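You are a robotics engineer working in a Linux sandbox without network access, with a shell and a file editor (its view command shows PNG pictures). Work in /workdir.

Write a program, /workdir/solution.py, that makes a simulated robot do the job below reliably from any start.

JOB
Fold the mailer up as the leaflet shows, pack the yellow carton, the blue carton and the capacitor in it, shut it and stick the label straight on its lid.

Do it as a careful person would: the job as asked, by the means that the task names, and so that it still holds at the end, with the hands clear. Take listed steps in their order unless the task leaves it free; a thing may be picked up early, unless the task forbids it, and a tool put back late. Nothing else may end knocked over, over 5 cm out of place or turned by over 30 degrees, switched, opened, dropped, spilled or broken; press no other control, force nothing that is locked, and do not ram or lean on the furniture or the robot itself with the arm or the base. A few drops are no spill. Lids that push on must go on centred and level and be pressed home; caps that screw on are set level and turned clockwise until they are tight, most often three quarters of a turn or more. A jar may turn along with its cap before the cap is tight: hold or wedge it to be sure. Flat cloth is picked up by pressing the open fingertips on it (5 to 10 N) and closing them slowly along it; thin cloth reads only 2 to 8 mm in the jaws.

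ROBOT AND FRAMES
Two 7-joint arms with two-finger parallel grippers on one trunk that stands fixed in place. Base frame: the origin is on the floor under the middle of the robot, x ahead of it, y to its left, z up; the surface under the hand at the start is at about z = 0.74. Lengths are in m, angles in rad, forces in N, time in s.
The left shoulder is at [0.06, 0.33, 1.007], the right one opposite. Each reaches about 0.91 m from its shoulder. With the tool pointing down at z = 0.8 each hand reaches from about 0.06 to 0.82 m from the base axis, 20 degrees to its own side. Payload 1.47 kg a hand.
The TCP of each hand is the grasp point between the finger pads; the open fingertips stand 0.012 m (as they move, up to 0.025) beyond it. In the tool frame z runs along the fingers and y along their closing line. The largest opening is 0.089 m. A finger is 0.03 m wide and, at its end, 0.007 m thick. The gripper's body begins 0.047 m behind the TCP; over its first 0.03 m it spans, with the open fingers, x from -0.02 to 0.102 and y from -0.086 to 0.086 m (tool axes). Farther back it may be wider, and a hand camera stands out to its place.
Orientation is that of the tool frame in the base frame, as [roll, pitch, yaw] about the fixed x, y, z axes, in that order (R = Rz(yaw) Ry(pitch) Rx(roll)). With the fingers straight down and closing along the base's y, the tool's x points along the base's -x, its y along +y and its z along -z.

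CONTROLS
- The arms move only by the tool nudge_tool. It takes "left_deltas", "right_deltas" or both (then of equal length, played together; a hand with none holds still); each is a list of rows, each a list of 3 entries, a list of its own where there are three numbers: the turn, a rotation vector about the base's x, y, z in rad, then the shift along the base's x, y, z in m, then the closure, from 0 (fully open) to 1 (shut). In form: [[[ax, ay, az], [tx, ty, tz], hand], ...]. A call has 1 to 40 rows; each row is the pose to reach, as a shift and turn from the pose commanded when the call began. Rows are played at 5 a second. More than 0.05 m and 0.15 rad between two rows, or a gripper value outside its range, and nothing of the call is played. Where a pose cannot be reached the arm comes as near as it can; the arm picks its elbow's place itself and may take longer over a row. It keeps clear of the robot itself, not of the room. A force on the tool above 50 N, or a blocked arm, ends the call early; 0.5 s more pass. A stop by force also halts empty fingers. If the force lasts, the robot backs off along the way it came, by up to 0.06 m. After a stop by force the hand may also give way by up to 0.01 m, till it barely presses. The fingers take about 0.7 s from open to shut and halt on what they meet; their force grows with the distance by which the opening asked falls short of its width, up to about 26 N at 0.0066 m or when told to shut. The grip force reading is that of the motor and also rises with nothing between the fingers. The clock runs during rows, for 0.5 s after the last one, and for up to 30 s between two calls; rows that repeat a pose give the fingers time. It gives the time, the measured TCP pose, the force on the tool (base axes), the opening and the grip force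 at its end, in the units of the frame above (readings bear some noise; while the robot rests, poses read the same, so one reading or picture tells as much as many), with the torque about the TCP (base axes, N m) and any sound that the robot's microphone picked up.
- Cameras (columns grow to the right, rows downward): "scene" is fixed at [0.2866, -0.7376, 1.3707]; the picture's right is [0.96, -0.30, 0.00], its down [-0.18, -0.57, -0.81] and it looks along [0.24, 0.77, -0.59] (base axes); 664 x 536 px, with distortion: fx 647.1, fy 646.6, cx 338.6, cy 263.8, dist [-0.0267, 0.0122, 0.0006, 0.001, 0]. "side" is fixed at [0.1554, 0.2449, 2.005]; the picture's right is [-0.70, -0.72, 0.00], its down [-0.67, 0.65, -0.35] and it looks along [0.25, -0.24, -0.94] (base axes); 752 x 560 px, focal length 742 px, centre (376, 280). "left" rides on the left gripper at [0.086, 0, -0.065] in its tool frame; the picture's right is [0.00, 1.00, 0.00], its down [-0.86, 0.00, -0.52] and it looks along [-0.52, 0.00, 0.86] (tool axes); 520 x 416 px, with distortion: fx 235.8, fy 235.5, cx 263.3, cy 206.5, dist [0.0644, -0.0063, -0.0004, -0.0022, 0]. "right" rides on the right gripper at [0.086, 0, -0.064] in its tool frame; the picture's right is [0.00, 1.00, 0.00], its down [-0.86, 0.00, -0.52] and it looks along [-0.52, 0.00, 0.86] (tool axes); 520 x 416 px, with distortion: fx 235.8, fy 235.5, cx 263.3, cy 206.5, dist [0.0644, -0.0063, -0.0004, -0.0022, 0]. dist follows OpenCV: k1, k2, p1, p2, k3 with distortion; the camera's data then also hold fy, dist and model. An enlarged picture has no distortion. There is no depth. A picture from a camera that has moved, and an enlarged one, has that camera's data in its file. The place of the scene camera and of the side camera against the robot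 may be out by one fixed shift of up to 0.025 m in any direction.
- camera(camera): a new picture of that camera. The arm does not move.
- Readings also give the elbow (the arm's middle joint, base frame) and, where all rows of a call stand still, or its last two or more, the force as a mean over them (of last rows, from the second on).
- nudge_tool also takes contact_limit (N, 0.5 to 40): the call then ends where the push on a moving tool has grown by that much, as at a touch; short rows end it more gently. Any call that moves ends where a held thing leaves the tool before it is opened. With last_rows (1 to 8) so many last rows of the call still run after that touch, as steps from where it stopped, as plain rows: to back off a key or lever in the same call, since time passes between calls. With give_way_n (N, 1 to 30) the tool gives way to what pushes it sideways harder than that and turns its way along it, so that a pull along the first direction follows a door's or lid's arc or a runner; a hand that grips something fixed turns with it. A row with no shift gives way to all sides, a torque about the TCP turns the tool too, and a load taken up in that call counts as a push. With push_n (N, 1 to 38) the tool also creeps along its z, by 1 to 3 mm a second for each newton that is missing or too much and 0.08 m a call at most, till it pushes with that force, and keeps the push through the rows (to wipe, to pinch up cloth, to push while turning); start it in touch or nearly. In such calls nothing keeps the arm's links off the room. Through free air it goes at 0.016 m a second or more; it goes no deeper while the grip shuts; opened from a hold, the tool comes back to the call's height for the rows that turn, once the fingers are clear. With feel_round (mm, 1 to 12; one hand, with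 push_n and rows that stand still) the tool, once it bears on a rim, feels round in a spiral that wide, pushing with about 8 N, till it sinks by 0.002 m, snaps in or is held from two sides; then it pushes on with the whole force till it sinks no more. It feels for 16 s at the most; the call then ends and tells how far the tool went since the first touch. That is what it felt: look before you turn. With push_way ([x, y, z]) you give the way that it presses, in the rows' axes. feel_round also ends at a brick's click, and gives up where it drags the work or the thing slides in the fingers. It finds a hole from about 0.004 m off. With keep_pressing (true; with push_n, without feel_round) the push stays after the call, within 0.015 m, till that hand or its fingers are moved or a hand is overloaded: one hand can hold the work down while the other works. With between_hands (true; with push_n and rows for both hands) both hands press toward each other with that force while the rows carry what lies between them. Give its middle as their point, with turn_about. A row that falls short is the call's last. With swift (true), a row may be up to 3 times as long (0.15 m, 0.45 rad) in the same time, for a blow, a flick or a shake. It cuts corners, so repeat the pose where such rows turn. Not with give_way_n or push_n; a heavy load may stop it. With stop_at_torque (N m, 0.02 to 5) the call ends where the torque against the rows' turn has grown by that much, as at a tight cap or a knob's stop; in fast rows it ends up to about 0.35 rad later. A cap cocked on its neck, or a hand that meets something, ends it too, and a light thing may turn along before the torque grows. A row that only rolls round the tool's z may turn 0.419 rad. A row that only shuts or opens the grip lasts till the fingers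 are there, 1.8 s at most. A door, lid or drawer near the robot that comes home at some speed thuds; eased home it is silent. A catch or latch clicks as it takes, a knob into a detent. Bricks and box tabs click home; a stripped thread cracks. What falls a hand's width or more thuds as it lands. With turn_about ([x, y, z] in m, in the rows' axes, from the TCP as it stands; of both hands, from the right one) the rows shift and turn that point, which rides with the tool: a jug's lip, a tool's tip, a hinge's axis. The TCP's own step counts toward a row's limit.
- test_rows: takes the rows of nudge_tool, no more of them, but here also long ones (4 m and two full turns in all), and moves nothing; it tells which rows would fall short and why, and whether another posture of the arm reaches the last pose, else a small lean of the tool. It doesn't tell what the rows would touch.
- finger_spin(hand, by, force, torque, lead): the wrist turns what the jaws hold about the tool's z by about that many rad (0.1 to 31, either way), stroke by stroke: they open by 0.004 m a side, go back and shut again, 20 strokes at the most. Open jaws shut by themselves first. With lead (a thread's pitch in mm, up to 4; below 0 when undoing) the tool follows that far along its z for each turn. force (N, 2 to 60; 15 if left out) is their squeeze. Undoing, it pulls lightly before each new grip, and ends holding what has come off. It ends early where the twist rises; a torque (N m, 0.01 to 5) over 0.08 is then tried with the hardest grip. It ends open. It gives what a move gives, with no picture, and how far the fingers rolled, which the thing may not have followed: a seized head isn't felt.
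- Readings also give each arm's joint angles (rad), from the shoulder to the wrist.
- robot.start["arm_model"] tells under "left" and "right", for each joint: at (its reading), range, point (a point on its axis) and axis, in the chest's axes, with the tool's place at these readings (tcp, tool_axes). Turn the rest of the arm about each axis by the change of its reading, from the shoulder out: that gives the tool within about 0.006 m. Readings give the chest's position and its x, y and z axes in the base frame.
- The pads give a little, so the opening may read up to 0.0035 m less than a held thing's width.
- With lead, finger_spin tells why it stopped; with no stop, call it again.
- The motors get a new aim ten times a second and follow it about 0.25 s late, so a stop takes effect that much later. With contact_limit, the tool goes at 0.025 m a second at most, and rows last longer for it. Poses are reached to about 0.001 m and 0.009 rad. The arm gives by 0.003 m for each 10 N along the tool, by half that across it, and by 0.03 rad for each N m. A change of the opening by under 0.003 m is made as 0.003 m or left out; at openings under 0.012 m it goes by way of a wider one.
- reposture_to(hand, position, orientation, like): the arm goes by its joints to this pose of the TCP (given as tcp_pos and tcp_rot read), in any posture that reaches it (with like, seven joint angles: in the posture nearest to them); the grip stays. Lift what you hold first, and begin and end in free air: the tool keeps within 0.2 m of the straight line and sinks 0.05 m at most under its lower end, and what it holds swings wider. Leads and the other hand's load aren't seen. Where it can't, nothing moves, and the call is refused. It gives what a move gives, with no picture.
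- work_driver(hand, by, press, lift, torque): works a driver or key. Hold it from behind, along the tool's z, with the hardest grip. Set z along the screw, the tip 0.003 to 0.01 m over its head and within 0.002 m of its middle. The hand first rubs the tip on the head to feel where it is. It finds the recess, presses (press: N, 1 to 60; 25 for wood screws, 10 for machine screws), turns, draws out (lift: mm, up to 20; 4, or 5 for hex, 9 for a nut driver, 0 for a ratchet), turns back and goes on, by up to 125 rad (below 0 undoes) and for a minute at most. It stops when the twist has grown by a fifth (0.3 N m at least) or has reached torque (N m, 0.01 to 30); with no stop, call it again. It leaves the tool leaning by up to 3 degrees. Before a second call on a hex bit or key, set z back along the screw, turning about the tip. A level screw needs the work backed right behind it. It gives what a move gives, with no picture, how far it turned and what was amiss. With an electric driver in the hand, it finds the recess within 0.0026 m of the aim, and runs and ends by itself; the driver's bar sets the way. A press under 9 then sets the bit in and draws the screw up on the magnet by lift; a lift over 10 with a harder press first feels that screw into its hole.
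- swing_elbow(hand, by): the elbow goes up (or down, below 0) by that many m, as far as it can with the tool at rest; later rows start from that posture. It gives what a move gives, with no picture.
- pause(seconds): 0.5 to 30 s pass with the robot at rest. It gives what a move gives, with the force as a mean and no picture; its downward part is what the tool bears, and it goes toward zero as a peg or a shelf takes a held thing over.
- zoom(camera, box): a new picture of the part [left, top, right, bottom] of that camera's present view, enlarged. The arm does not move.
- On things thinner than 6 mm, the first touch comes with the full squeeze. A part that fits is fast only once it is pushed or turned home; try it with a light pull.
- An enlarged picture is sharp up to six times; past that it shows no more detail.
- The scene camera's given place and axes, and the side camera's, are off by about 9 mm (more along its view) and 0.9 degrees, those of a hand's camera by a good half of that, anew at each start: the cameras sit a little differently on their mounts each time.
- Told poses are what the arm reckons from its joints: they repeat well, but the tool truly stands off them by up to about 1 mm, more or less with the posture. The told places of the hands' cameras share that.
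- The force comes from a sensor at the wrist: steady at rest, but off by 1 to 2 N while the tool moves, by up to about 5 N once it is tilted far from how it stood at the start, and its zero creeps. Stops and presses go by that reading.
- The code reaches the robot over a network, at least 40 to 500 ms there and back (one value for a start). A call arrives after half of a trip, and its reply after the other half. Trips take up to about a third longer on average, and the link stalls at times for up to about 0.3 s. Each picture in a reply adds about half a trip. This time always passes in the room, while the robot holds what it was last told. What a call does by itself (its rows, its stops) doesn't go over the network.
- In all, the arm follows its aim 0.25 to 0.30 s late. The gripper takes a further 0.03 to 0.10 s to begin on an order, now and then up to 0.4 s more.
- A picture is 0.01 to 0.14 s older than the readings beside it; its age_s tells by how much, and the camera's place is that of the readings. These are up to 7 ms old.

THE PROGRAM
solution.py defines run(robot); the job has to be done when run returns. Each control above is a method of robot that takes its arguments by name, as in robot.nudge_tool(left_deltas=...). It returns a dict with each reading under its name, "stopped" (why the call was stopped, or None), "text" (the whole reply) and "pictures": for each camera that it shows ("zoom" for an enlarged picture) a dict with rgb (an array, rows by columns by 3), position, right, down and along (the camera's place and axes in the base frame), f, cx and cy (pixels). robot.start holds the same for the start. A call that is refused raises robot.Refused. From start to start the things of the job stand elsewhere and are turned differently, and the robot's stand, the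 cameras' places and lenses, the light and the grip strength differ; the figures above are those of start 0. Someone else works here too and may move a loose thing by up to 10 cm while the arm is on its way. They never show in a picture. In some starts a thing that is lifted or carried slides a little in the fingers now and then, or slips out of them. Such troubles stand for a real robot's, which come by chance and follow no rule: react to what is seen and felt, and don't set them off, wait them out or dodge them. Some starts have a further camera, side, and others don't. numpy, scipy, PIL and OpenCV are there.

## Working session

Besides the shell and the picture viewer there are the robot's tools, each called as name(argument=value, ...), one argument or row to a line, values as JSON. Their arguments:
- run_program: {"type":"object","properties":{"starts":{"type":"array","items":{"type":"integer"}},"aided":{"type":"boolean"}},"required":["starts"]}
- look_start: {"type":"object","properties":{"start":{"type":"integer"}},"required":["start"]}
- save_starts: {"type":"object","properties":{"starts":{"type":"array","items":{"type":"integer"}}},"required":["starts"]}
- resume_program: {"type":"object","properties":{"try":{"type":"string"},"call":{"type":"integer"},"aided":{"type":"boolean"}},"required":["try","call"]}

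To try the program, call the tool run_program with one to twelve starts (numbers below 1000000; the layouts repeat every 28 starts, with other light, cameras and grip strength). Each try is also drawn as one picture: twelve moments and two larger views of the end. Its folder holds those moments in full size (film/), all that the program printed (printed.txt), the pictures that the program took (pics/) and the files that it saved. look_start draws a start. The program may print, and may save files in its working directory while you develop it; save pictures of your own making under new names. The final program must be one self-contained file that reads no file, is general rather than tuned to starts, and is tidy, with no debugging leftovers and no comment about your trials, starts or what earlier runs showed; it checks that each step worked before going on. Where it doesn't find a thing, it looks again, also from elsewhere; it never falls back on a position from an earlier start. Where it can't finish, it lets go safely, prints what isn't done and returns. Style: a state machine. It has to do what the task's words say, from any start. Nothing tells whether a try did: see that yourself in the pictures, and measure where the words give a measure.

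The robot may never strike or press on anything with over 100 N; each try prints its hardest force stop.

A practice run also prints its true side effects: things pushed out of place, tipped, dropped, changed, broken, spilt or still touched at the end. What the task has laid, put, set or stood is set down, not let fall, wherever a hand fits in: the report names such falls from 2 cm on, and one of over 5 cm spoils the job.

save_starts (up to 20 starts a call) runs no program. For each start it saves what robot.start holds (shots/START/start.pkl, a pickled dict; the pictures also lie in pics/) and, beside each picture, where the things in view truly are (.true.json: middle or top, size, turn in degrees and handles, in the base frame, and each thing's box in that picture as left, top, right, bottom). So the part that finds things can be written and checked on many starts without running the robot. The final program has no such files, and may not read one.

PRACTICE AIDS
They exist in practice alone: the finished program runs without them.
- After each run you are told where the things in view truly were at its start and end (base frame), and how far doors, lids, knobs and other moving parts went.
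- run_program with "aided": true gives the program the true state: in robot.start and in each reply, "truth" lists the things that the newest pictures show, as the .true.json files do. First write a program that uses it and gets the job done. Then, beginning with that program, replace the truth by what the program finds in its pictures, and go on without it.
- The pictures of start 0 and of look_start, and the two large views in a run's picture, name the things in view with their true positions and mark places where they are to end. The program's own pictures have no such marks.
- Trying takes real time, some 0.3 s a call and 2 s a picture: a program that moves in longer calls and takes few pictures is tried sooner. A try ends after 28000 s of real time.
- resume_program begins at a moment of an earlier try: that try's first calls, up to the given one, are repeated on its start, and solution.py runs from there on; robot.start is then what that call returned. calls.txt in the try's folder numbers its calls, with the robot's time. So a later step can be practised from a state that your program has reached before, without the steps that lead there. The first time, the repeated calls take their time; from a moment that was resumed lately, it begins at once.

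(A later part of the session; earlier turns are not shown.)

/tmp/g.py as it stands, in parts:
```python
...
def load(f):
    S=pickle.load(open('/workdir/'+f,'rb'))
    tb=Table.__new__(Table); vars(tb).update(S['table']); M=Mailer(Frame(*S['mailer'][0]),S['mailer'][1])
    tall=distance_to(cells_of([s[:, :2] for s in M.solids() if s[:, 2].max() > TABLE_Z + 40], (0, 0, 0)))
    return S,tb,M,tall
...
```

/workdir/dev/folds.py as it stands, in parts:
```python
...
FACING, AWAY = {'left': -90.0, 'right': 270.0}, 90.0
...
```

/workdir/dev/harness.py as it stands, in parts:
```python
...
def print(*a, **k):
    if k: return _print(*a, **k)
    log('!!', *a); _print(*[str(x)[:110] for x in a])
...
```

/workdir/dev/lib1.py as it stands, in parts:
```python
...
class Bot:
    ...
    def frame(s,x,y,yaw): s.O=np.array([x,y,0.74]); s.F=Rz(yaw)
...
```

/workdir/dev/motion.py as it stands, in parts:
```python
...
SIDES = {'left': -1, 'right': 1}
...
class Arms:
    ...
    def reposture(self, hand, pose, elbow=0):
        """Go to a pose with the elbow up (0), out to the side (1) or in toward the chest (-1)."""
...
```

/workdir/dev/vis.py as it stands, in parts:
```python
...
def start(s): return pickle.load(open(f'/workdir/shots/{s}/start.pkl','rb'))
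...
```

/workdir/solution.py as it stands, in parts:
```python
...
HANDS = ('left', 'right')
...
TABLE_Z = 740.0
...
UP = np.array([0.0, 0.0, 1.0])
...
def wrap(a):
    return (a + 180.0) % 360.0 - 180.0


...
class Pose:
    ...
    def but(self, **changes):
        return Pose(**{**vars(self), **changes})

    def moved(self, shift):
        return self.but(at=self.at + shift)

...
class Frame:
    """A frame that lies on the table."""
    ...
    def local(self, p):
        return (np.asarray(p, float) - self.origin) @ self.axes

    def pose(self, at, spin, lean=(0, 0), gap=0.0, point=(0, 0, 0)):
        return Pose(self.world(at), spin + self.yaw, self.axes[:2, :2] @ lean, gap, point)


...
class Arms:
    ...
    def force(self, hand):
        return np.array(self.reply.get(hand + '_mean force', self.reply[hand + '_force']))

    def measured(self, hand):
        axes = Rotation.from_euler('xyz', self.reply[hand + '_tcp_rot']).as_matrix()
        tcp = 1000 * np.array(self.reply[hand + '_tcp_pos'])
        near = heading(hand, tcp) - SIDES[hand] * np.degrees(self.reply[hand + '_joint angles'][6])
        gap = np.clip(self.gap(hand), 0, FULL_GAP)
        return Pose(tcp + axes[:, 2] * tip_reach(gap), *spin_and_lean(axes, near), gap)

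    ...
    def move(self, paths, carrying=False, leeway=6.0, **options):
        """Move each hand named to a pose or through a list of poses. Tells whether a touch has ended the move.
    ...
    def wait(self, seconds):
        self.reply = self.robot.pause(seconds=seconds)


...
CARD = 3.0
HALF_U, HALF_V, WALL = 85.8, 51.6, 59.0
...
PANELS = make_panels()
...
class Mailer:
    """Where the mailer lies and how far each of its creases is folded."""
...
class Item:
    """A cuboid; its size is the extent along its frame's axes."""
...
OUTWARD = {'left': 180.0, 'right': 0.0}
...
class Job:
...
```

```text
truly, at the start (base frame, m): mailer middle [0.573, 0.042, 0.741], turned -89.0 degrees; yellow carton middle [0.768, 0.21, 0.749], turned -19.0 degrees; mailer inside top [0.577, 0.042, 0.743], turned -89.0 degrees; blue carton middle [0.614, 0.344, 0.748], turned 11.0 degrees; capacitor middle [0.444, 0.249, 0.749], turned -7.0 degrees; label middle [0.608, -0.274, 0.816], turned -84.0 degrees; mailer left front ear middle [0.491, 0.145, 0.741], turned to -0.0 degrees (shut 90.0, open 0.0); mailer left inner wall middle [0.568, 0.222, 0.741], turned to -0.0 degrees (shut 90.0, open 0.0); mailer left wall top middle [0.569, 0.191, 0.741], turned to -0.0 degrees (shut 90.0, open 0.0); mailer left outer wall middle [0.57, 0.158, 0.741], turned to -0.0 degrees (shut 90.0, open 0.0); mailer right front ear middle [0.496, -0.065, 0.741], turned to -0.0 degrees (shut 90.0, open 0.0); mailer front wall middle [0.492, 0.04, 0.741], turned to 0.0 degrees (shut 90.0, open 0.0); mailer right outer wall middle [0.576, -0.073, 0.741], turned to -0.0 degrees (shut 90.0, open 0.0); mailer right wall top middle [0.577, -0.106, 0.741], turned to -0.0 degrees (shut 90.0, open 0.0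); mailer left back ear middle [0.65, 0.149, 0.741], turned to 0.0 degrees (shut 90.0, open 0.0); mailer right inner wall middle [0.577, -0.138, 0.741], turned to -0.0 degrees (shut 90.0, open 0.0)
truly, at the end (base frame, m): mailer middle [0.478, 0.047, 0.741], turned -85.0 degrees; yellow carton middle [0.47, 0.097, 0.752], turned 4.0 degrees; mailer inside top [0.482, 0.048, 0.743], turned -85.0 degrees; blue carton middle [0.479, 0.006, 0.751], turned -85.0 degrees; capacitor middle [0.477, 0.052, 0.752], turned -176.0 degrees; label middle [0.479, 0.028, 0.8], turned -85.0 degrees; mailer right wall top middle [0.485, -0.035, 0.8], turned to 92.7 degrees (shut 90.0, open 0.0); mailer left wall top middle [0.472, 0.13, 0.8], turned to 92.0 degrees (shut 90.0, open 0.0); mailer right front ear middle [0.456, -0.037, 0.77], turned to 89.4 degrees (shut 90.0, open 0.0); mailer right outer wall middle [0.485, -0.038, 0.771], turned to 89.5 degrees (shut 90.0, open 0.0); mailer left front ear middle [0.442, 0.127, 0.77], turned to 89.4 degrees (shut 90.0, open 0.0); mailer right lid wing middle [0.485, -0.025, 0.777], turned to 95.1 degrees (shut 90.0, open 0.0); mailer right inner wall middle [0.484, -0.031, 0.772], turned to 86.6 degrees (shut 90.0, open 0.0); mailer left outer wall middle [0.471, 0.133, 0.771], turned to 89.5 degrees (shut 90.0, open 0.0); mailer left lid wing middle [0.474, 0.12, 0.777], turned to 94.3 degrees (shut 90.0, open 0.0); mailer left inner wall middle [0.472, 0.126, 0.772], turned to 87.3 degrees (shut 90.0, open 0.0)
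truly, parts that move: mailer left front ear turns from 90 (shut) to 0 (open) degrees: -0 at the start, -7 to 150.1 on the way, 89.4 at the end; mailer left inner wall turns from 90 (shut) to 0 (open) degrees: -0 at the start, -0 to 108.9 on the way, 87.3 at the end; mailer left wall top turns from 90 (shut) to 0 (open) degrees: -0 at the start, -0.4 to 98.6 on the way, 92 at the end; mailer left outer wall turns from 90 (shut) to 0 (open) degrees: -0 at the start, -0 to 90.4 on the way, 89.5 at the end; mailer right front ear turns from 90 (shut) to 0 (open) degrees: -0 at the start, -7 to 149.2 on the way, 89.4 at the end; mailer front wall turns from 90 (shut) to 0 (open) degrees: 0 at the start, 0 to 139.9 on the way, 89.3 at the end; mailer right outer wall turns from 90 (shut) to 0 (open) degrees: -0 at the start, -0 to 90.4 on the way, 89.5 at the end; mailer right wall top turns from 90 (shut) to 0 (open) degrees: -0 at the start, -0.9 to 99.4 on the way, 92.7 at the end
The mailer is folded, packed, shut and labelled.

start 177: the program ran to its end; ended at 1170 s after 487 calls; force stops 0; side effects: none; picture: runs/088_start177/film.png
truly, at the start (base frame, m): mailer middle [0.7, -0.052, 0.741], turned 112.0 degrees; yellow carton middle [0.7, 0.235, 0.749], turned -172.0 degrees; mailer inside top [0.696, -0.053, 0.743], turned 112.0 degrees; blue carton middle [0.57, 0.194, 0.748], turned -151.0 degrees; capacitor middle [0.757, 0.304, 0.749], turned -167.0 degrees; label middle [0.605, -0.385, 0.816], turned -58.0 degrees; mailer tuck flap middle [0.48, -0.139, 0.741], turned to -0.0 degrees (shut 90.0, open 0.0); mailer lid middle [0.551, -0.111, 0.741], turned to -0.0 degrees (shut 90.0, open 0.0); mailer right lid wing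 middle [0.515, -0.022, 0.741], turned to 0.0 degrees (shut 90.0, open 0.0); mailer left lid wing middle [0.586, -0.2, 0.741], turned to 0.0 degrees (shut 90.0, open 0.0); mailer back wall middle [0.624, -0.082, 0.741], turned to -0.0 degrees (shut 90.0, open 0.0); mailer right back ear middle [0.587, 0.016, 0.741], turned to 0.0 degrees (shut 90.0, open 0.0); mailer left back ear middle [0.665, -0.179, 0.741], turned to 0.0 degrees (shut 90.0, open 0.0); label feeder middle [0.647, -0.359, 0.777], turned -58.0 degrees; mailer right inner wall middle [0.633, 0.116, 0.741], turned to -0.0 degrees (shut 90.0, open 0.0); mailer right wall top middle [0.645, 0.086, 0.741], turned to -0.0 degrees (shut 90.0, open 0.0)
truly, at the end (base frame, m): mailer middle [0.588, 0.072, 0.741], turned -89.0 degrees; yellow carton middle [0.586, 0.119, 0.752], turned 1.0 degrees; mailer inside top [0.592, 0.072, 0.743], turned -89.0 degrees; blue carton middle [0.587, 0.027, 0.751], turned -88.0 degrees; capacitor middle [0.586, 0.074, 0.752], turned -179.0 degrees; label middle [0.588, 0.054, 0.8], turned -88.0 degrees; mailer right wall top middle [0.59, -0.01, 0.8], turned to 92.9 degrees (shut 90.0, open 0.0); mailer left wall top middle [0.586, 0.155, 0.801], turned to 88.4 degrees (shut 90.0, open 0.0); mailer left front ear middle [0.557, 0.154, 0.77], turned to 89.4 degrees (shut 90.0, open 0.0); mailer right front ear middle [0.561, -0.011, 0.77], turned to 89.4 degrees (shut 90.0, open 0.0); mailer right outer wall middle [0.59, -0.014, 0.771], turned to 89.5 degrees (shut 90.0, open 0.0); mailer right lid wing middle [0.591, 0.0, 0.777], turned to 94.7 degrees (shut 90.0, open 0.0); mailer right inner wall middle [0.59, -0.007, 0.771], turned to 86.4 degrees (shut 90.0, open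 0.0); mailer left outer wall middle [0.586, 0.158, 0.771], turned to 89.5 degrees (shut 90.0, open 0.0); mailer left lid wing middle [0.587, 0.145, 0.777], turned to 95.6 degrees (shut 90.0, open 0.0); mailer left inner wall middle [0.586, 0.151, 0.772], turned to 90.9 degrees (shut 90.0, open 0.0)
truly, parts that move: mailer tuck flap turns from 90 (shut) to 0 (open) degrees: -0 at the start, -0.4 to 129 on the way, 88.1 at the end; mailer lid turns from 90 (shut) to 0 (open) degrees: -0 at the start, -5.9 to 91.5 on the way, 91.5 at the end; mailer right lid wing turns from 90 (shut) to 0 (open) degrees: 0 at the start, 0 to 161.8 on the way, 94.7 at the end; mailer left lid wing turns from 90 (shut) to 0 (open) degrees: 0 at the start, -0.1 to 163.3 on the way, 95.6 at the end; mailer back wall turns from 90 (shut) to 0 (open) degrees: -0 at the start, -0 to 145.4 on the way, 91.2 at the end; mailer right back ear turns from 90 (shut) to 0 (open) degrees: 0 at the start, -20.5 to 148.3 on the way, 89.5 at the end; mailer left back ear turns from 90 (shut) to 0 (open) degrees: 0 at the start, -20.5 to 148.9 on the way, 89.5 at the end; mailer right inner wall turns from 90 (shut) to 0 (open) degrees: -0 at the start, -0 to 108.3 on the way, 86.4 at the end
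The mailer is folded, packed, shut and labelled.

start 178: the program ran to its end; ended at 1088 s after 493 calls; force stops 0; side effects: none; picture: runs/088_start178/film.png
truly, at the start (base frame, m): mailer middle [0.588, -0.036, 0.741], turned -14.0 degrees; yellow carton middle [0.833, 0.113, 0.749], turned 136.0 degrees; mailer inside top [0.589, -0.032, 0.743], turned -14.0 degrees; blue carton middle [0.484, 0.304, 0.748], turned -12.0 degrees; capacitor middle [0.497, 0.22, 0.749], turned -108.0 degrees; label middle [0.681, -0.244, 0.816], turned -105.0 degrees; mailer left front ear middle [0.468, -0.089, 0.741], turned to -0.0 degrees (shut 90.0, open 0.0); mailer left outer wall middle [0.476, -0.009, 0.741], turned to -0.0 degrees (shut 90.0, open 0.0); mailer left wall top middle [0.444, -0.001, 0.741], turned to -0.0 degrees (shut 90.0, open 0.0); mailer front wall middle [0.569, -0.115, 0.741], turned to 0.0 degrees (shut 90.0, open 0.0); mailer left inner wall middle [0.413, 0.006, 0.741], turned to -0.0 degrees (shut 90.0, open 0.0); mailer left back ear middle [0.505, 0.066, 0.741], turned to 0.0 degrees (shut 90.0, open 0.0); mailer back wall middle [0.608, 0.043, 0.741], turned to -0.0 degrees (shut 90.0, open 0.0); mailer right front ear middle [0.672, -0.138, 0.741], turned to -0.0 degrees (shut 90.0, open 0.0); mailer left lid wing middle [0.533, 0.142, 0.741], turned to 0.0 degrees (shut 90.0, open 0.0); mailer right outer wall middle [0.701, -0.064, 0.741], turned to -0.0 degrees (shut 90.0, open 0.0)
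truly, at the end (base frame, m): mailer middle [0.53, -0.03, 0.741], turned -90.0 degrees; yellow carton middle [0.527, 0.022, 0.752], turned 2.0 degrees; mailer inside top [0.534, -0.03, 0.743], turned -90.0 degrees; blue carton middle [0.526, -0.073, 0.751], turned -90.0 degrees; capacitor middle [0.527, -0.026, 0.752], turned 179.0 degrees; label middle [0.53, -0.048, 0.8], turned -89.0 degrees; mailer left wall top middle [0.53, 0.053, 0.801], turned to 89.6 degrees (shut 90.0, open 0.0); mailer right wall top middle [0.53, -0.112, 0.8], turned to 93.2 degrees (shut 90.0, open 0.0); mailer left front ear middle [0.501, 0.053, 0.77], turned to 89.4 degrees (shut 90.0, open 0.0); mailer right front ear middle [0.5, -0.112, 0.77], turned to 89.4 degrees (shut 90.0, open 0.0); mailer left outer wall middle [0.53, 0.057, 0.771], turned to 89.5 degrees (shut 90.0, open 0.0); mailer left lid wing middle [0.531, 0.044, 0.777], turned to 93.2 degrees (shut 90.0, open 0.0); mailer right outer wall middle [0.529, -0.116, 0.771], turned to 89.5 degrees (shut 90.0, open 0.0); mailer left inner wall middle [0.53, 0.049, 0.772], turned to 89.7 degrees (shut 90.0, open 0.0); mailer right lid wing middle [0.531, -0.103, 0.777], turned to 94.0 degrees (shut 90.0, open 0.0); mailer right inner wall middle [0.53, -0.108, 0.771], turned to 86.1 degrees (shut 90.0, open 0.0)
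truly, parts that move: mailer left front ear turns from 90 (shut) to 0 (open) degrees: -0 at the start, -4.9 to 147.7 on the way, 89.4 at the end; mailer left outer wall turns from 90 (shut) to 0 (open) degrees: -0 at the start, -0 to 90.4 on the way, 89.5 at the end; mailer left wall top turns from 90 (shut) to 0 (open) degrees: -0 at the start, -0.2 to 97.9 on the way, 89.6 at the end; mailer front wall turns from 90 (shut) to 0 (open) degrees: 0 at the start, 0 to 138.3 on the way, 89.3 at the end; mailer left inner wall turns from 90 (shut) to 0 (open) degrees: -0 at the start, -0 to 109.1 on the way, 89.7 at the end; mailer left back ear turns from 90 (shut) to 0 (open) degrees: 0 at the start, -19.9 to 148.5 on the way, 89.5 at the end; mailer back wall turns from 90 (shut) to 0 (open) degrees: -0 at the start, -0 to 145.1 on the way, 91.2 at the end; mailer right front ear turns from 90 (shut) to 0 (open) degrees: -0 at the start, -4.9 to 148.3 on the way, 89.4 at the end
yellow: the yellow carton has to be taken anew
yellow: the yellow carton is not between the fingers
yellow: stopped in row 6 (left hand): the held thing left the tool; the commanded pose is now the measured one
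The mailer is folded, packed, shut and labelled.

start 179: the program ran to its end; ended at 1340 s after 587 calls; force stops 0; side effects: sp label is still touched; picture: runs/088_start179/film.png
truly, at the start (base frame, m): mailer middle [0.597, 0.13, 0.741], turned 152.0 degrees; yellow carton middle [0.561, 0.48, 0.749], turned 149.0 degrees; mailer inside top [0.595, 0.127, 0.743], turned 152.0 degrees; blue carton middle [0.691, 0.353, 0.748], turned 123.0 degrees; capacitor middle [0.52, 0.334, 0.749], turned 99.0 degrees; label middle [0.509, -0.194, 0.816], turned -112.0 degrees; mailer right lid wing middle [0.437, 0.034, 0.741], turned to 0.0 degrees (shut 90.0, open 0.0); mailer tuck flap middle [0.486, -0.078, 0.741], turned to -0.0 degrees (shut 90.0, open 0.0); mailer right front ear middle [0.542, 0.25, 0.741], turned to -0.0 degrees (shut 90.0, open 0.0); mailer lid middle [0.521, -0.011, 0.741], turned to -0.0 degrees (shut 90.0, open 0.0); mailer right back ear middle [0.467, 0.109, 0.741], turned to 0.0 degrees (shut 90.0, open 0.0); mailer right inner wall middle [0.438, 0.215, 0.741], turned to -0.0 degrees (shut 90.0, open 0.0); mailer right wall top middle [0.466, 0.2, 0.741], turned to -0.0 degrees (shut 90.0, open 0.0); mailer back wall middle [0.559, 0.058, 0.741], turned to -0.0 degrees (shut 90.0, open 0.0); folded blue t-shirt middle [0.67, 0.733, 0.769], turned -89.0 degrees; folded blue t-shirt middle [0.666, 0.723, 0.749], turned -91.0 degrees
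truly, at the end (base frame, m): mailer middle [0.528, 0.222, 0.741], turned -86.0 degrees; yellow carton middle [0.524, 0.271, 0.752], turned 4.0 degrees; mailer inside top [0.532, 0.222, 0.743], turned -86.0 degrees; blue carton middle [0.529, 0.175, 0.751], turned 5.0 degrees; capacitor middle [0.526, 0.224, 0.752], turned 4.0 degrees; label middle [0.423, 0.442, 0.978], turned -14.0 degrees; mailer right wall top middle [0.533, 0.139, 0.8], turned to 91.9 degrees (shut 90.0, open 0.0); mailer left wall top middle [0.523, 0.304, 0.8], turned to 91.3 degrees (shut 90.0, open 0.0); mailer right front ear middle [0.504, 0.137, 0.77], turned to 89.4 degrees (shut 90.0, open 0.0); mailer left front ear middle [0.494, 0.302, 0.77], turned to 89.4 degrees (shut 90.0, open 0.0); mailer right outer wall middle [0.533, 0.136, 0.771], turned to 89.5 degrees (shut 90.0, open 0.0); mailer left outer wall middle [0.523, 0.308, 0.771], turned to 89.5 degrees (shut 90.0, open 0.0); mailer right lid wing middle [0.534, 0.149, 0.777], turned to 94.6 degrees (shut 90.0, open 0.0); mailer right inner wall middle [0.533, 0.143, 0.772], turned to 87.4 degrees (shut 90.0, open 0.0); mailer left lid wing middle [0.525, 0.295, 0.777], turned to 93.9 degrees (shut 90.0, open 0.0); mailer left inner wall middle [0.523, 0.3, 0.772], turned to 88.0 degrees (shut 90.0, open 0.0)
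truly, parts that move: mailer right lid wing turns from 90 (shut) to 0 (open) degrees: 0 at the start, 0 to 161.7 on the way, 94.6 at the end; mailer tuck flap turns from 90 (shut) to 0 (open) degrees: -0 at the start, -0.7 to 129.9 on the way, 88.1 at the end; mailer right front ear turns from 90 (shut) to 0 (open) degrees: -0 at the start, -6.7 to 150.7 on the way, 89.4 at the end; mailer lid turns from 90 (shut) to 0 (open) degrees: -0 at the start, -5 to 91.5 on the way, 91.5 at the end; mailer right back ear turns from 90 (shut) to 0 (open) degrees: 0 at the start, -24.4 to 149 on the way, 89.5 at the end; mailer right inner wall turns from 90 (shut) to 0 (open) degrees: -0 at the start, -0 to 108.3 on the way, 87.4 at the end; mailer right wall top turns from 90 (shut) to 0 (open) degrees: -0 at the start, -0.9 to 99.4 on the way, 91.9 at the end; mailer back wall turns from 90 (shut) to 0 (open) degrees: -0 at the start, -0.1 to 146.8 on the way, 91.2 at the end
inspect: the label is not to be seen on the lid
peel: the label is not to be seen on its feeder
peel: the label is not to be seen on its feeder
peel: the label is not to be seen on its feeder
peel: the label is not to be seen on its feeder
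peel: the label is not to be seen on its feeder
peel: the label is not to be seen on its feeder
Not done: take the label off its feeder; stick the label straight on the lid; press the label down; see the lid shut and the label straight on it
```

```bash
cd /workdir; ls runs/088_start179; ls runs/088_start179/pics | grep png | tail -32 | tr '\n' ' '; sed -n '470,530p' runs/088_start179/calls.txt | cut -c1-200
```

```text
calls.txt
film
film.png
pics
printed.txt
solution.py
561_zoom.png 563_zoom.png 569_zoom.png 570_zoom.png 572_zoom.png 574_zoom.png 576_zoom.png 582_zoom.png 583_zoom.png 585_zoom.png 587_zoom.png 589_zoom.png 596_zoom.png 597_zoom.png 599_zoom.png 601_zoom.png 603_zoom.png 609_zoom.png 610_zoom.png 612_zoom.png 614_zoom.png 616_zoom.png 622_zoom.png 623_zoom.png 625_zoom.png 627_zoom.png 629_zoom.png 635_zoom.png 636_zoom.png 639_zoom.png 641_zoom.png 643_zoom.png 470 1125.1 s nudge_tool
471 1126.6 s nudge_tool
472 1126.8 s test_rows
473 1131.5 s nudge_tool
474 1135.2 s nudge_tool
475 1138.3 s nudge_tool
476 1138.5 s zoom
477 1138.8 s test_rows
478 1144.8 s nudge_tool
479 1147.1 s nudge_tool
480 1148.6 s nudge_tool
481 1151.5 s nudge_tool
482 1153.5 s nudge_tool
483 1155.4 s nudge_tool
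484 1157.7 s nudge_tool
485 1158.8 s nudge_tool
486 1160.2 s nudge_tool
487 1161.9 s nudge_tool
488 1164.4 s nudge_tool
489 1165.5 s nudge_tool
490 1168.5 s nudge_tool
491 1171.2 s reposture_to
492 1174.3 s nudge_tool
493 1174.5 s zoom
494 1174.8 s test_rows
495 1179.4 s nudge_tool
496 1188.3 s nudge_tool
497 1193.7 s nudge_tool
498 1195.0 s nudge_tool
499 1196.7 s nudge_tool
500 1199.4 s nudge_tool
501 1201.7 s nudge_tool
502 1201.9 s zoom
503 1202.2 s zoom
504 1206.6 s nudge_tool
505 1206.8 s zoom
506 1209.0 s nudge_tool
507 1210.2 s nudge_tool
508 1213.1 s nudge_tool
509 1214.2 s nudge_tool
510 1216.5 s nudge_tool
511 1216.7 s zoom
512 1217.0 s zoom
513 1220.6 s nudge_tool
514 1220.8 s zoom
515 1224.5 s nudge_tool
516 1224.6 s zoom
517 1228.3 s nudge_tool
518 1228.5 s zoom
519 1229.9 s nudge_tool
520 1231.2 s nudge_tool
521 1232.3 s nudge_tool
522 1235.1 s nudge_tool
523 1237.8 s nudge_tool
524 1238.0 s zoom
525 1238.2 s zoom
526 1242.6 s nudge_tool
527 1242.8 s zoom
528 1246.5 s nudge_tool
529 1246.6 s zoom
530 1250.3 s nudge_tool
```

View /workdir/runs/088_start179/film.png

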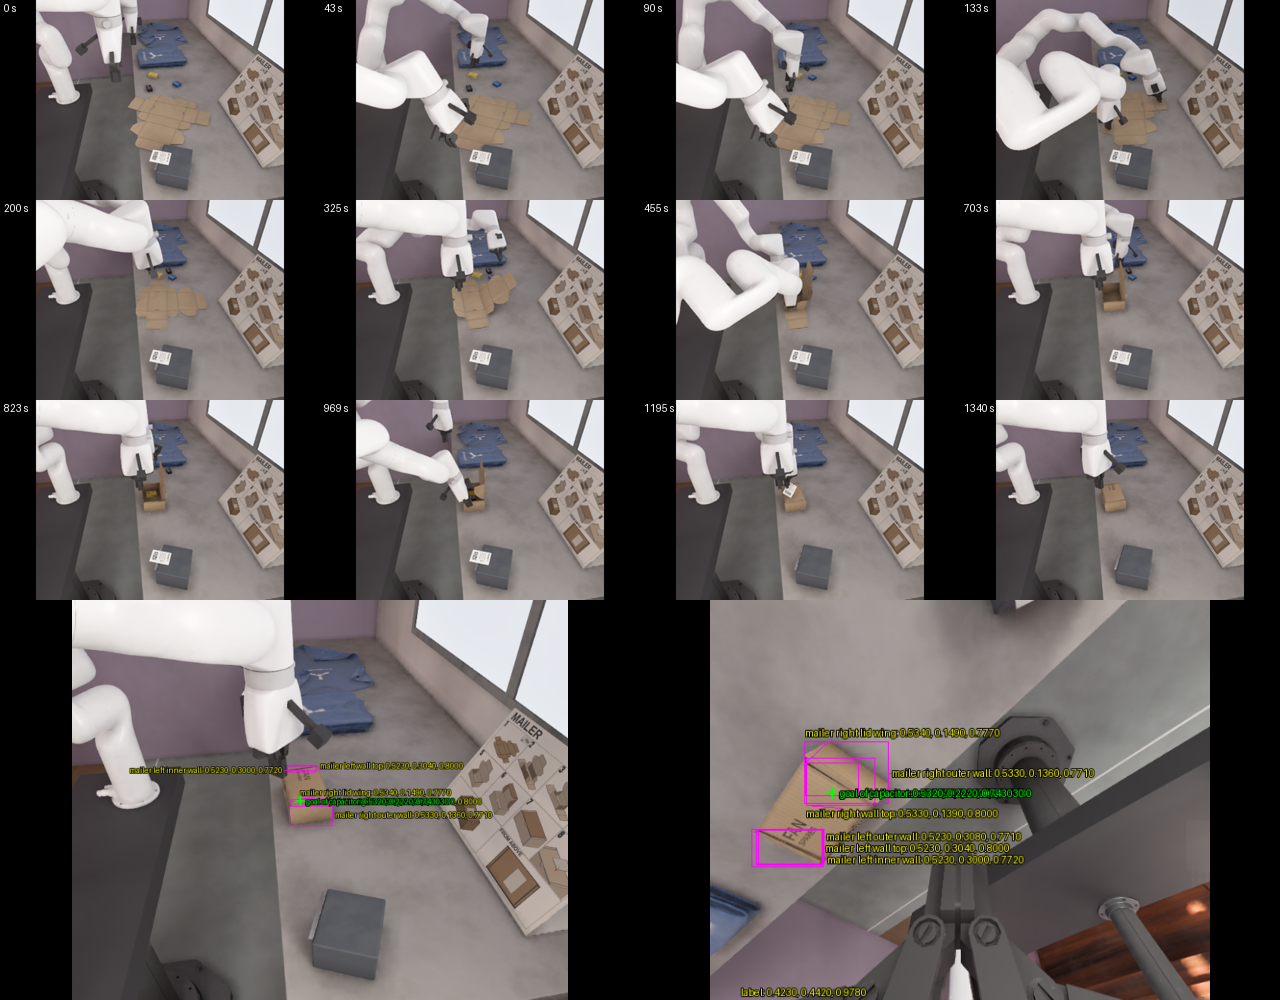

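```bash
cd /workdir && ls runs/088_start179/pics | grep png | awk -F_ '$1>490 && $1<562' | tr '\n' ' '; ls runs/088_start179/film; cat dev/mont.py
```

```text
496_zoom.png 514_zoom.png 515_zoom.png 517_zoom.png 533_zoom.png 550_zoom.png 560_zoom.png 561_zoom.png 00_0s.png
01_43s.png
02_90s.png
03_133s.png
04_200s.png
05_325s.png
06_455s.png
07_703s.png
08_823s.png
09_969s.png
10_1195s.png
11_1340s.png
#!/usr/bin/env python3
"""mont.py out cols width files..."""
import sys
from PIL import Image, ImageDraw
out,cols,w=sys.argv[1],int(sys.argv[2]),int(sys.argv[3]); fs=sys.argv[4:]
ims=[Image.open(f).convert('RGB') for f in fs]
h=max(int(i.size[1]*w/i.size[0]) for i in ims)
rows=(len(ims)+cols-1)//cols
W=Image.new('RGB',(cols*w,rows*h))
for k,(i,f) in enumerate(zip(ims,fs)):
    j=i.resize((w,int(i.size[1]*w/i.size[0])),Image.LANCZOS)
    d=ImageDraw.Draw(j); n=f.split('/')[-1][:-4]; d.rectangle([0,0,7*len(n),12],fill='black'); d.text((1,0),n,fill='yellow')
    W.paste(j,((k%cols)*w,(k//cols)*h))
W.save(out)
```

```bash
cd /workdir && P=runs/088_start179/pics; python3 dev/mont.py v/m179.png 3 430 $P/517_zoom.png $P/533_zoom.png $P/550_zoom.png runs/088_start179/film/10_1195s.png $P/560_zoom.png $P/563_zoom.png
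```

```text
(no output)
```

View /workdir/v/m179.png

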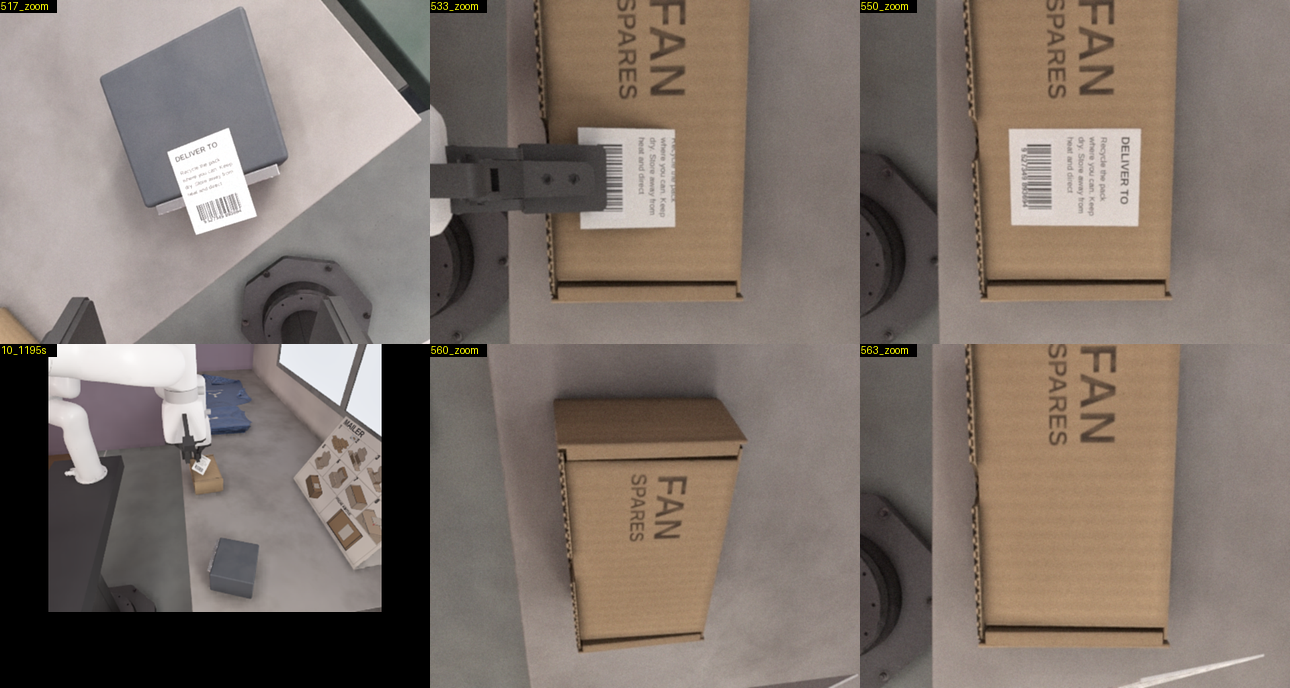

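```bash
cd /workdir && cat dev/build.py; python3 - <<'E'
import pickle,glob
for f in sorted(glob.glob('runs/086_start133/d*_laid.pkl')):
    T=pickle.load(open(f,'rb'))['T']; print(f,T['label'])
E
grep -a 'LAB' runs/086_start133/log.txt | sed 's/ J\[[^]]*\]//g' | cut -c1-210 | tail -16
```

```text
#!/usr/bin/env python3
"""build.py [final] [stop=STATE] [fails=N] [resume=path/state_NAME_CALL.pkl] -> solution.py"""
import sys,os,base64,zlib
os.chdir('/workdir'); o=dict(a.split('=',1) if '=' in a else (a,1) for a in sys.argv[1:])
s=''.join(open('dev/%s.py'%f).read() for f in ('motion','model','vision','plan','folds','job'))
if 'final' not in o:
    first,blob='survey','None'
    if 'resume' in o:
        first=o.get('first') or ' '.join(os.path.basename(o['resume'])[:-4].split('_')[1:-1])
        blob='__import__("zlib").decompress(__import__("base64").b64decode(%r))'%base64.b64encode(zlib.compress(open(o['resume'],'rb').read())).decode()
    s+=open('dev/harness.py').read()+'\nSTOP=%r; MAXFAIL=%d; FIRST=%r\nRESUME=%s\n'%(o.get('stop'),int(o.get('fails',0)),first,blob)
    if 'patch' in o: s+=open(o['patch']).read()
open('solution.py','w').write(s); compile(s,'solution.py','exec'); print(len(s.split('\n')),'lines')
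runs/086_start133/d0405_laid.pkl {'name': 'label', 'centre': [0.492, 0.064, 0.805], 'size': [0.05, 0.068, 0.0], 'yaw': -78.0, 'tilt': 15, 'foot_top_z': [0.796, 0.815]}
runs/086_start133/d0410_laid.pkl {'name': 'label', 'centre': [0.496, 0.064, 0.805], 'size': [0.05, 0.068, 0.0], 'yaw': -78.0, 'tilt': 15, 'foot_top_z': [0.796, 0.814]}
runs/086_start133/d0427_laid.pkl {'name': 'label', 'centre': [0.495, 0.063, 0.8], 'size': [0.05, 0.068, 0.0], 'yaw': -78.0, 'tilt': 3, 'foot_top_z': [0.798, 0.802]}
runs/086_start133/d0439_laid.pkl {'name': 'label', 'centre': [0.497, 0.061, 0.8], 'size': [0.05, 0.068, 0.0], 'yaw': -78.0, 'tilt': 3, 'foot_top_z': [0.798, 0.802]}
  . 397 t959 peel_label r [410.5,-199.4,71.4] [-1.1,-0.4,0.5] g40.0 | LAB [416.5,-187.9,76] yaw-40 tilt 0 
  . 398 t964 peel_label r [408.1,-202.1,80.8] [0.8,4,4.8] g0.3 | LAB [416.5,-187.9,76] yaw-40 tilt 0 
  . 399 t968 peel_label r [405.4,-205.1,135.3] [-1.1,-0.6,0.2] g0.3 | LAB [409.5,-196.7,119] yaw-40 tilt 67 
  . 400 t969 peel_label r [404.9,-205.9,185] [-1.3,-0.4,0.1] g0.3 | LAB [409.3,-197.7,169] yaw-40 tilt 67 
  . 402 t974 stick_label r [20.3,-22.2,146.7] [-0.6,-1.2,0.4] g0.3 | LAB [18.1,-7.7,136] yaw0 tilt 46 
  . 403 t978 stick_label r [20.8,-21.8,70.7] [-1,-1,0.7] g0.3 | LAB [18.7,-4.8,65] yaw0 tilt 15 
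  . 406 t985 stick_label r [20.6,-21.5,122] [-1.1,-1.1,0.8] g0.3 | LAB [18.1,-7.7,111] yaw0 tilt 47 
  . 407 t986 stick_label r [22.5,-18.8,146.2] [-0.8,-1,0.6] g0.3 | LAB [19.9,-4,136] yaw0 tilt 47 
  . 408 t990 stick_label r [22.4,-18.7,70.5] [-1,-1.1,0.4] g0.3 | LAB [19.6,-0.8,65] yaw0 tilt 15 
  . 414 t1006 stick_label l [19.8,19.5,61.1] [-0.5,-1.1,7.5] g0.0 r [22.5,-18.9,74.8] [-1.2,-1.3,0.4] g10.1 | LAB [20.6,-1.1,63] yaw0 tilt 15 
  . 415 t1009 stick_label l [19.8,19.6,61.1] [-0.4,-1.1,7.5] g0.0 r [22.6,-46.7,75.5] [-1.4,-1,0.6] g10.1 | LAB [20.3,-2,60] yaw0 tilt 3 
  . 416 t1011 stick_label l [19.8,19.6,61.1] [-0.4,-1,7.5] g0.0 r [22.3,-52.7,85.8] [-1.2,-1.2,0.4] g0.0 | LAB [20.3,-2,60] yaw0 tilt 3 
  . 417 t1013 stick_label l [19.8,19.6,61.1] [-0.3,-1.2,7.8] g0.0 r [23.1,-18.6,68.5] [-1.2,-1.2,1.1] g0.0 | LAB [20.3,-2,60] yaw0 tilt 3 
  . 424 t1027 stick_label r [23.5,-118.5,211.3] [-1.4,-0.9,0.4] g0.0 | LAB [20.3,-2,60] yaw0 tilt 3 
  . 429 t1039 smooth_label l [10,26.1,169.2] [-0.2,0,0.3] g0.0 | LAB [20.3,-2,60] yaw0 tilt 3 
  . 431 t1053 smooth_label l [29.9,-28.3,69.1] [-0.2,-0.1,0] g0.0 | M [1.6,0.9,0.1] LAB [22.7,-0.5,60] yaw0 tilt 3 
```

```bash
cd /workdir && cat > /tmp/exp_tail.py <<'E'

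def lab(job, tag):
    T = job.arms.reply.get('truth', []); t = [x for x in T if x['name'] == 'label']
    F = job.mailer.frame
    s = ''
    if t: t = t[0]; s = 'LAB %s yaw%.0f tilt %s' % (np.round(F.local(1000 * np.array(t['centre'])), 1), wrap(t['yaw'] - F.yaw), t.get('tilt'))
    print(tag, *[h[0] + str(np.round(F.local(job.arms.measured(h).at), 1)) + str(np.round(job.arms.force(h), 1)) for h in HANDS if job.arms.measured(h).at[2] < 950], s, job.arms.reply['stopped'] or '', file=OUT, flush=True)
OUT = open('log.txt', 'w')
def setup(robot):
    job = Job(robot)
    job.arms.wait(0.5)
    z = robot.camera(camera='scene')
    T = {t['name']: t for t in robot.start['truth'] + z['truth']}
    m = T['mailer']; job.place = Frame(1000 * m['centre'][0], 1000 * m['centre'][1], m['yaw'])
    job.mailer = Mailer(job.place, {n: 90 for n in PANELS if n != 'base'})
    job.label = Item(Frame(500, -200, 0), (50.0, 68.0, 0.0))
    for h in HANDS: job.arms.aim[h] = job.arms.aim[h].but(gap=0)
    return job, T
E
cat > /tmp/exp1.py <<'E'
def run(robot):
    job, T = setup(robot); arms = job.arms
    lab(job, 'start'); print(T['label'], file=OUT)
    t = T['label']; label = Frame(1000 * t['centre'][0], 1000 * t['centre'][1], t['yaw'], TABLE_Z + WALL + CARD)
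    print('hand rel label', label.local(arms.aim['left'].at), file=OUT)
    at = arms.aim['left'].at; o = at - label.axes @ (-10, 27, 107); label = Frame(o[0], o[1], arms.aim['left'].spin - 180, TABLE_Z + WALL + CARD)
    dabs = [label.pose((a, b, z), OUTWARD['left']) for b in (27, 13, 0, -13, -27) for a in (-10, 10) for z in (7, 0, -6, -6, -6, 7)]
    dabs = [d.but(spin=arms.aim['left'].spin) for d in dabs]
    orig = robot.nudge_tool
    class R:
        def __getattr__(s, k): return getattr(robot, k)
        def nudge_tool(s, **kw):
            z = orig(**kw); arms.reply = z; lab(job, ' call'); return z
    arms.robot = R()
    for k in range(4):
        arms.move({'left': dabs})
        arms.move({'left': dabs[-1].moved(UP * 60)})
        t = [x for x in arms.reply['truth'] if x['name'] == 'label']
        if t and t[0]['centre'][2] > 0.81: break
        arms.move({'left': dabs[0].moved(UP * 100)})
E
cat > dev/exp.sh <<'E'
#!/bin/bash
# exp.sh body.py -> solution.py = modules + /tmp/exp_tail.py + body
cd /workdir; cat dev/{motion,model,vision,plan,folds,job}.py /tmp/exp_tail.py $1 > solution.py; python3 -m py_compile solution.py
E
chmod +x dev/exp.sh; cp /tmp/exp_tail.py dev/exp_tail.py; dev/exp.sh /tmp/exp1.py
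```

```text
(no output)
```

resume_program(
  try="runs/088_start179",
  call=495,
  aided=true,
)

```text
start 179: the program ran to its end; ended at 1249 s after 20 calls; force stops 0; side effects: none; picture: runs/089_start179/film.png
truly, at the start (base frame, m): mailer middle [0.597, 0.13, 0.741], turned 152.0 degrees; yellow carton middle [0.561, 0.48, 0.749], turned 149.0 degrees; mailer inside top [0.595, 0.127, 0.743], turned 152.0 degrees; blue carton middle [0.691, 0.353, 0.748], turned 123.0 degrees; capacitor middle [0.52, 0.334, 0.749], turned 99.0 degrees; label middle [0.509, -0.194, 0.816], turned -112.0 degrees; mailer right lid wing middle [0.437, 0.034, 0.741], turned to 0.0 degrees (shut 90.0, open 0.0); mailer tuck flap middle [0.486, -0.078, 0.741], turned to -0.0 degrees (shut 90.0, open 0.0); mailer right front ear middle [0.542, 0.25, 0.741], turned to -0.0 degrees (shut 90.0, open 0.0); mailer lid middle [0.521, -0.011, 0.741], turned to -0.0 degrees (shut 90.0, open 0.0); mailer right back ear middle [0.467, 0.109, 0.741], turned to 0.0 degrees (shut 90.0, open 0.0); mailer right inner wall middle [0.438, 0.215, 0.741], turned to -0.0 degrees (shut 90.0, open 0.0); mailer right wall top middle [0.466, 0.2, 0.741], turned to -0.0 degrees (shut 90.0, open 0.0); mailer back wall middle [0.559, 0.058, 0.741], turned to -0.0 degrees (shut 90.0, open 0.0); folded blue t-shirt middle [0.67, 0.733, 0.769], turned -89.0 degrees; folded blue t-shirt middle [0.666, 0.723, 0.749], turned -91.0 degrees
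truly, at the end (base frame, m): mailer middle [0.534, 0.219, 0.741], turned -87.0 degrees; yellow carton middle [0.53, 0.268, 0.752], turned 4.0 degrees; mailer inside top [0.538, 0.22, 0.743], turned -87.0 degrees; blue carton middle [0.536, 0.172, 0.751], turned 5.0 degrees; capacitor middle [0.532, 0.222, 0.752], turned 3.0 degrees; label middle [0.536, 0.199, 0.8], turned -88.0 degrees; mailer lid middle [0.535, 0.219, 0.798], turned to 91.5 degrees (shut 90.0, open 0.0); mailer right wall top middle [0.539, 0.137, 0.8], turned to 91.7 degrees (shut 90.0, open 0.0); mailer left wall top middle [0.529, 0.302, 0.8], turned to 91.1 degrees (shut 90.0, open 0.0); mailer back wall middle [0.585, 0.222, 0.771], turned to 91.2 degrees (shut 90.0, open 0.0); mailer right lid wing middle [0.54, 0.147, 0.777], turned to 94.5 degrees (shut 90.0, open 0.0); mailer left lid wing middle [0.531, 0.292, 0.777], turned to 93.9 degrees (shut 90.0, open 0.0); mailer tuck flap middle [0.486, 0.216, 0.77], turned to 88.1 degrees (shut 90.0, open 0.0); mailer front wall middle [0.483, 0.216, 0.771], turned to 89.3 degrees (shut 90.0, open 0.0); mailer right inner wall middle [0.539, 0.141, 0.772], turned to 87.6 degrees (shut 90.0, open 0.0); mailer left inner wall middle [0.53, 0.298, 0.772], turned to 88.2 degrees (shut 90.0, open 0.0)
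truly, parts that move: mailer right lid wing turns from 90 (shut) to 0 (open) degrees: 0 at the start, 0 to 161.7 on the way, 94.5 at the end; mailer tuck flap turns from 90 (shut) to 0 (open) degrees: -0 at the start, -0.7 to 129.9 on the way, 88.1 at the end; mailer right front ear turns from 90 (shut) to 0 (open) degrees: -0 at the start, -6.7 to 150.7 on the way, 89.4 at the end; mailer lid turns from 90 (shut) to 0 (open) degrees: -0 at the start, -5 to 91.5 on the way, 91.5 at the end; mailer right back ear turns from 90 (shut) to 0 (open) degrees: 0 at the start, -24.4 to 149 on the way, 89.5 at the end; mailer right inner wall turns from 90 (shut) to 0 (open) degrees: -0 at the start, -0 to 108.3 on the way, 87.6 at the end; mailer right wall top turns from 90 (shut) to 0 (open) degrees: -0 at the start, -0.9 to 99.4 on the way, 91.7 at the end; mailer back wall turns from 90 (shut) to 0 (open) degrees: -0 at the start, -0.1 to 146.8 on the way, 91.2 at the end
```

```bash
cd /workdir; cat runs/089_start179/log.txt | cut -c1-200
```

```text
start l[  9.1  28.  169.1][-0.4 -1.5  1.4] LAB [21.  -0.5 60. ] yaw-1 tilt 3 
{'name': 'label', 'centre': [0.526, 0.205, 0.8], 'size': [0.05, 0.068, 0.0], 'yaw': -87.0, 'tilt': 3, 'foot_top_z': [0.798, 0.802]}
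hand rel label [-12.78198138  28.39599844 107.04141313]
 call l[  8.8 -11.5  61.8][-0.3 -1.3  1.2] LAB [23.2  2.4 60. ] yaw-1 tilt 3 
 call l[ 27.9 -25.8  69. ][-0.9 -1.   2.2] LAB [23.2  2.4 60. ] yaw-1 tilt 3 
 call l[ 28.1 -26.2 128.7][-0.5 -1.6  1. ] LAB [23.2  2.4 60. ] yaw-1 tilt 3 
 call l[  9.1  28.3 168.3][ 0.  -1.4  1.4] LAB [23.2  2.4 60. ] yaw-1 tilt 3 
 call l[  8.2 -11.4  61.7][-0.2 -1.5  1.3] LAB [25.4  4.2 60. ] yaw-1 tilt 3 
 call l[ 27.5 -26.4  68.7][-0.3 -1.1  1.5] LAB [25.4  5.2 60. ] yaw-1 tilt 3 
 call l[ 28.  -25.8 128.3][-0.5 -1.5  1.6] LAB [25.4  5.2 60. ] yaw-1 tilt 3 
 call l[  9.6  28.6 168.3][ 0.  -1.3  1.2] LAB [25.4  5.2 60. ] yaw-1 tilt 3 
 call l[  8.5 -11.4  61.5][-0.3 -1.6  1.8] LAB [26.6  7.2 60. ] yaw-2 tilt 3 
 call l[ 27.6 -26.2  69. ][-0.7 -1.1  1.3] LAB [26.6  7.2 60. ] yaw-1 tilt 3 
 call l[ 29.2 -25.8 128.8][-0.3 -1.3  1.1] LAB [26.6  7.2 60. ] yaw-1 tilt 3 
 call l[  9.2  28.2 168.6][-0.7 -1.6  1.1] LAB [26.6  7.2 60. ] yaw-1 tilt 3 
 call l[  8.5 -12.   61.5][-0.4 -1.4  0.9] LAB [27.7  9.1 60. ] yaw-2 tilt 3 
 call l[ 27.9 -25.9  68.6][-0.4 -1.4  1.3] LAB [27.7  9.1 60. ] yaw-2 tilt 3 
 call l[ 28.4 -26.4 128.9][-0.3 -1.6  1.1] LAB [27.7  9.1 60. ] yaw-2 tilt 3 
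 call l[  8.5  28.5 169. ][ 0.  -1.5  1.2] LAB [27.7  9.1 60. ] yaw-2 tilt 3 
```

```bash
cd /workdir && cat >> /tmp/exp_tail.py <<'E'
def rel(job, tag):
    T = {t['name']: t for t in job.arms.reply.get('truth', [])}
    if 'label' in T and 'mailer' in T:
        d = 1000 * (np.array(T['label']['centre']) - T['mailer']['centre'])
        print(tag, 'label-mailer', np.round(d @ job.mailer.frame.axes), 'dist %.1f' % np.linalg.norm(d), 'tilts', T['label'].get('tilt'), T['mailer'].get('tilt'), 'z', T['mailer']['centre'][2], file=OUT, flush=True)
    else: print(tag, list(T), file=OUT, flush=True)
def tilt_test(job):
    arms, F = job.arms, job.mailer.frame
    def at(u, z, lv): return {h: F.pose((s * u, 0, z), FACING[h], (s * 15, lv)) for h, s in SIDES.items()}
    arms.move({h: p.moved(UP * 60) for h, p in arms.aim.items()}, leeway=50)
    for h, p in at(150, 200, 0).items(): arms.reposture(h, p, 1)
    arms.move(at(115, 100, 20), leeway=30); arms.move(at(115, 32, 20), leeway=30); arms.move(at(86, 32, 20), step=5, leeway=30); lab(job, 'squeeze')
    arms.move(at(86, 130, 20), step=10, leeway=30); rel(job, 'lifted')
    for lv in (0, -20, -40, -60):
        arms.move(at(86, 130, lv), swing=3, leeway=40); arms.wait(1); arms.move(at(86, 130, lv), leeway=40); rel(job, 'lean %d' % lv)
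    arms.move({h: [p.moved(UP * z) for z in (15, -15, 15, -15, 15, -15, 0)] for h, p in arms.aim.items()}, leeway=40); rel(job, 'shaken')
    job.robot.camera(camera='scene')
E
cp /tmp/exp_tail.py dev/exp_tail.py
cat > /tmp/exp2.py <<'E'
def run(robot):
    job, T = setup(robot); arms = job.arms
    lab(job, 'start'); rel(job, 'start')
    try: tilt_test(job)
    except Exception as e: print(repr(e), file=OUT)
E
dev/exp.sh /tmp/exp2.py
```

```text
(no output)
```

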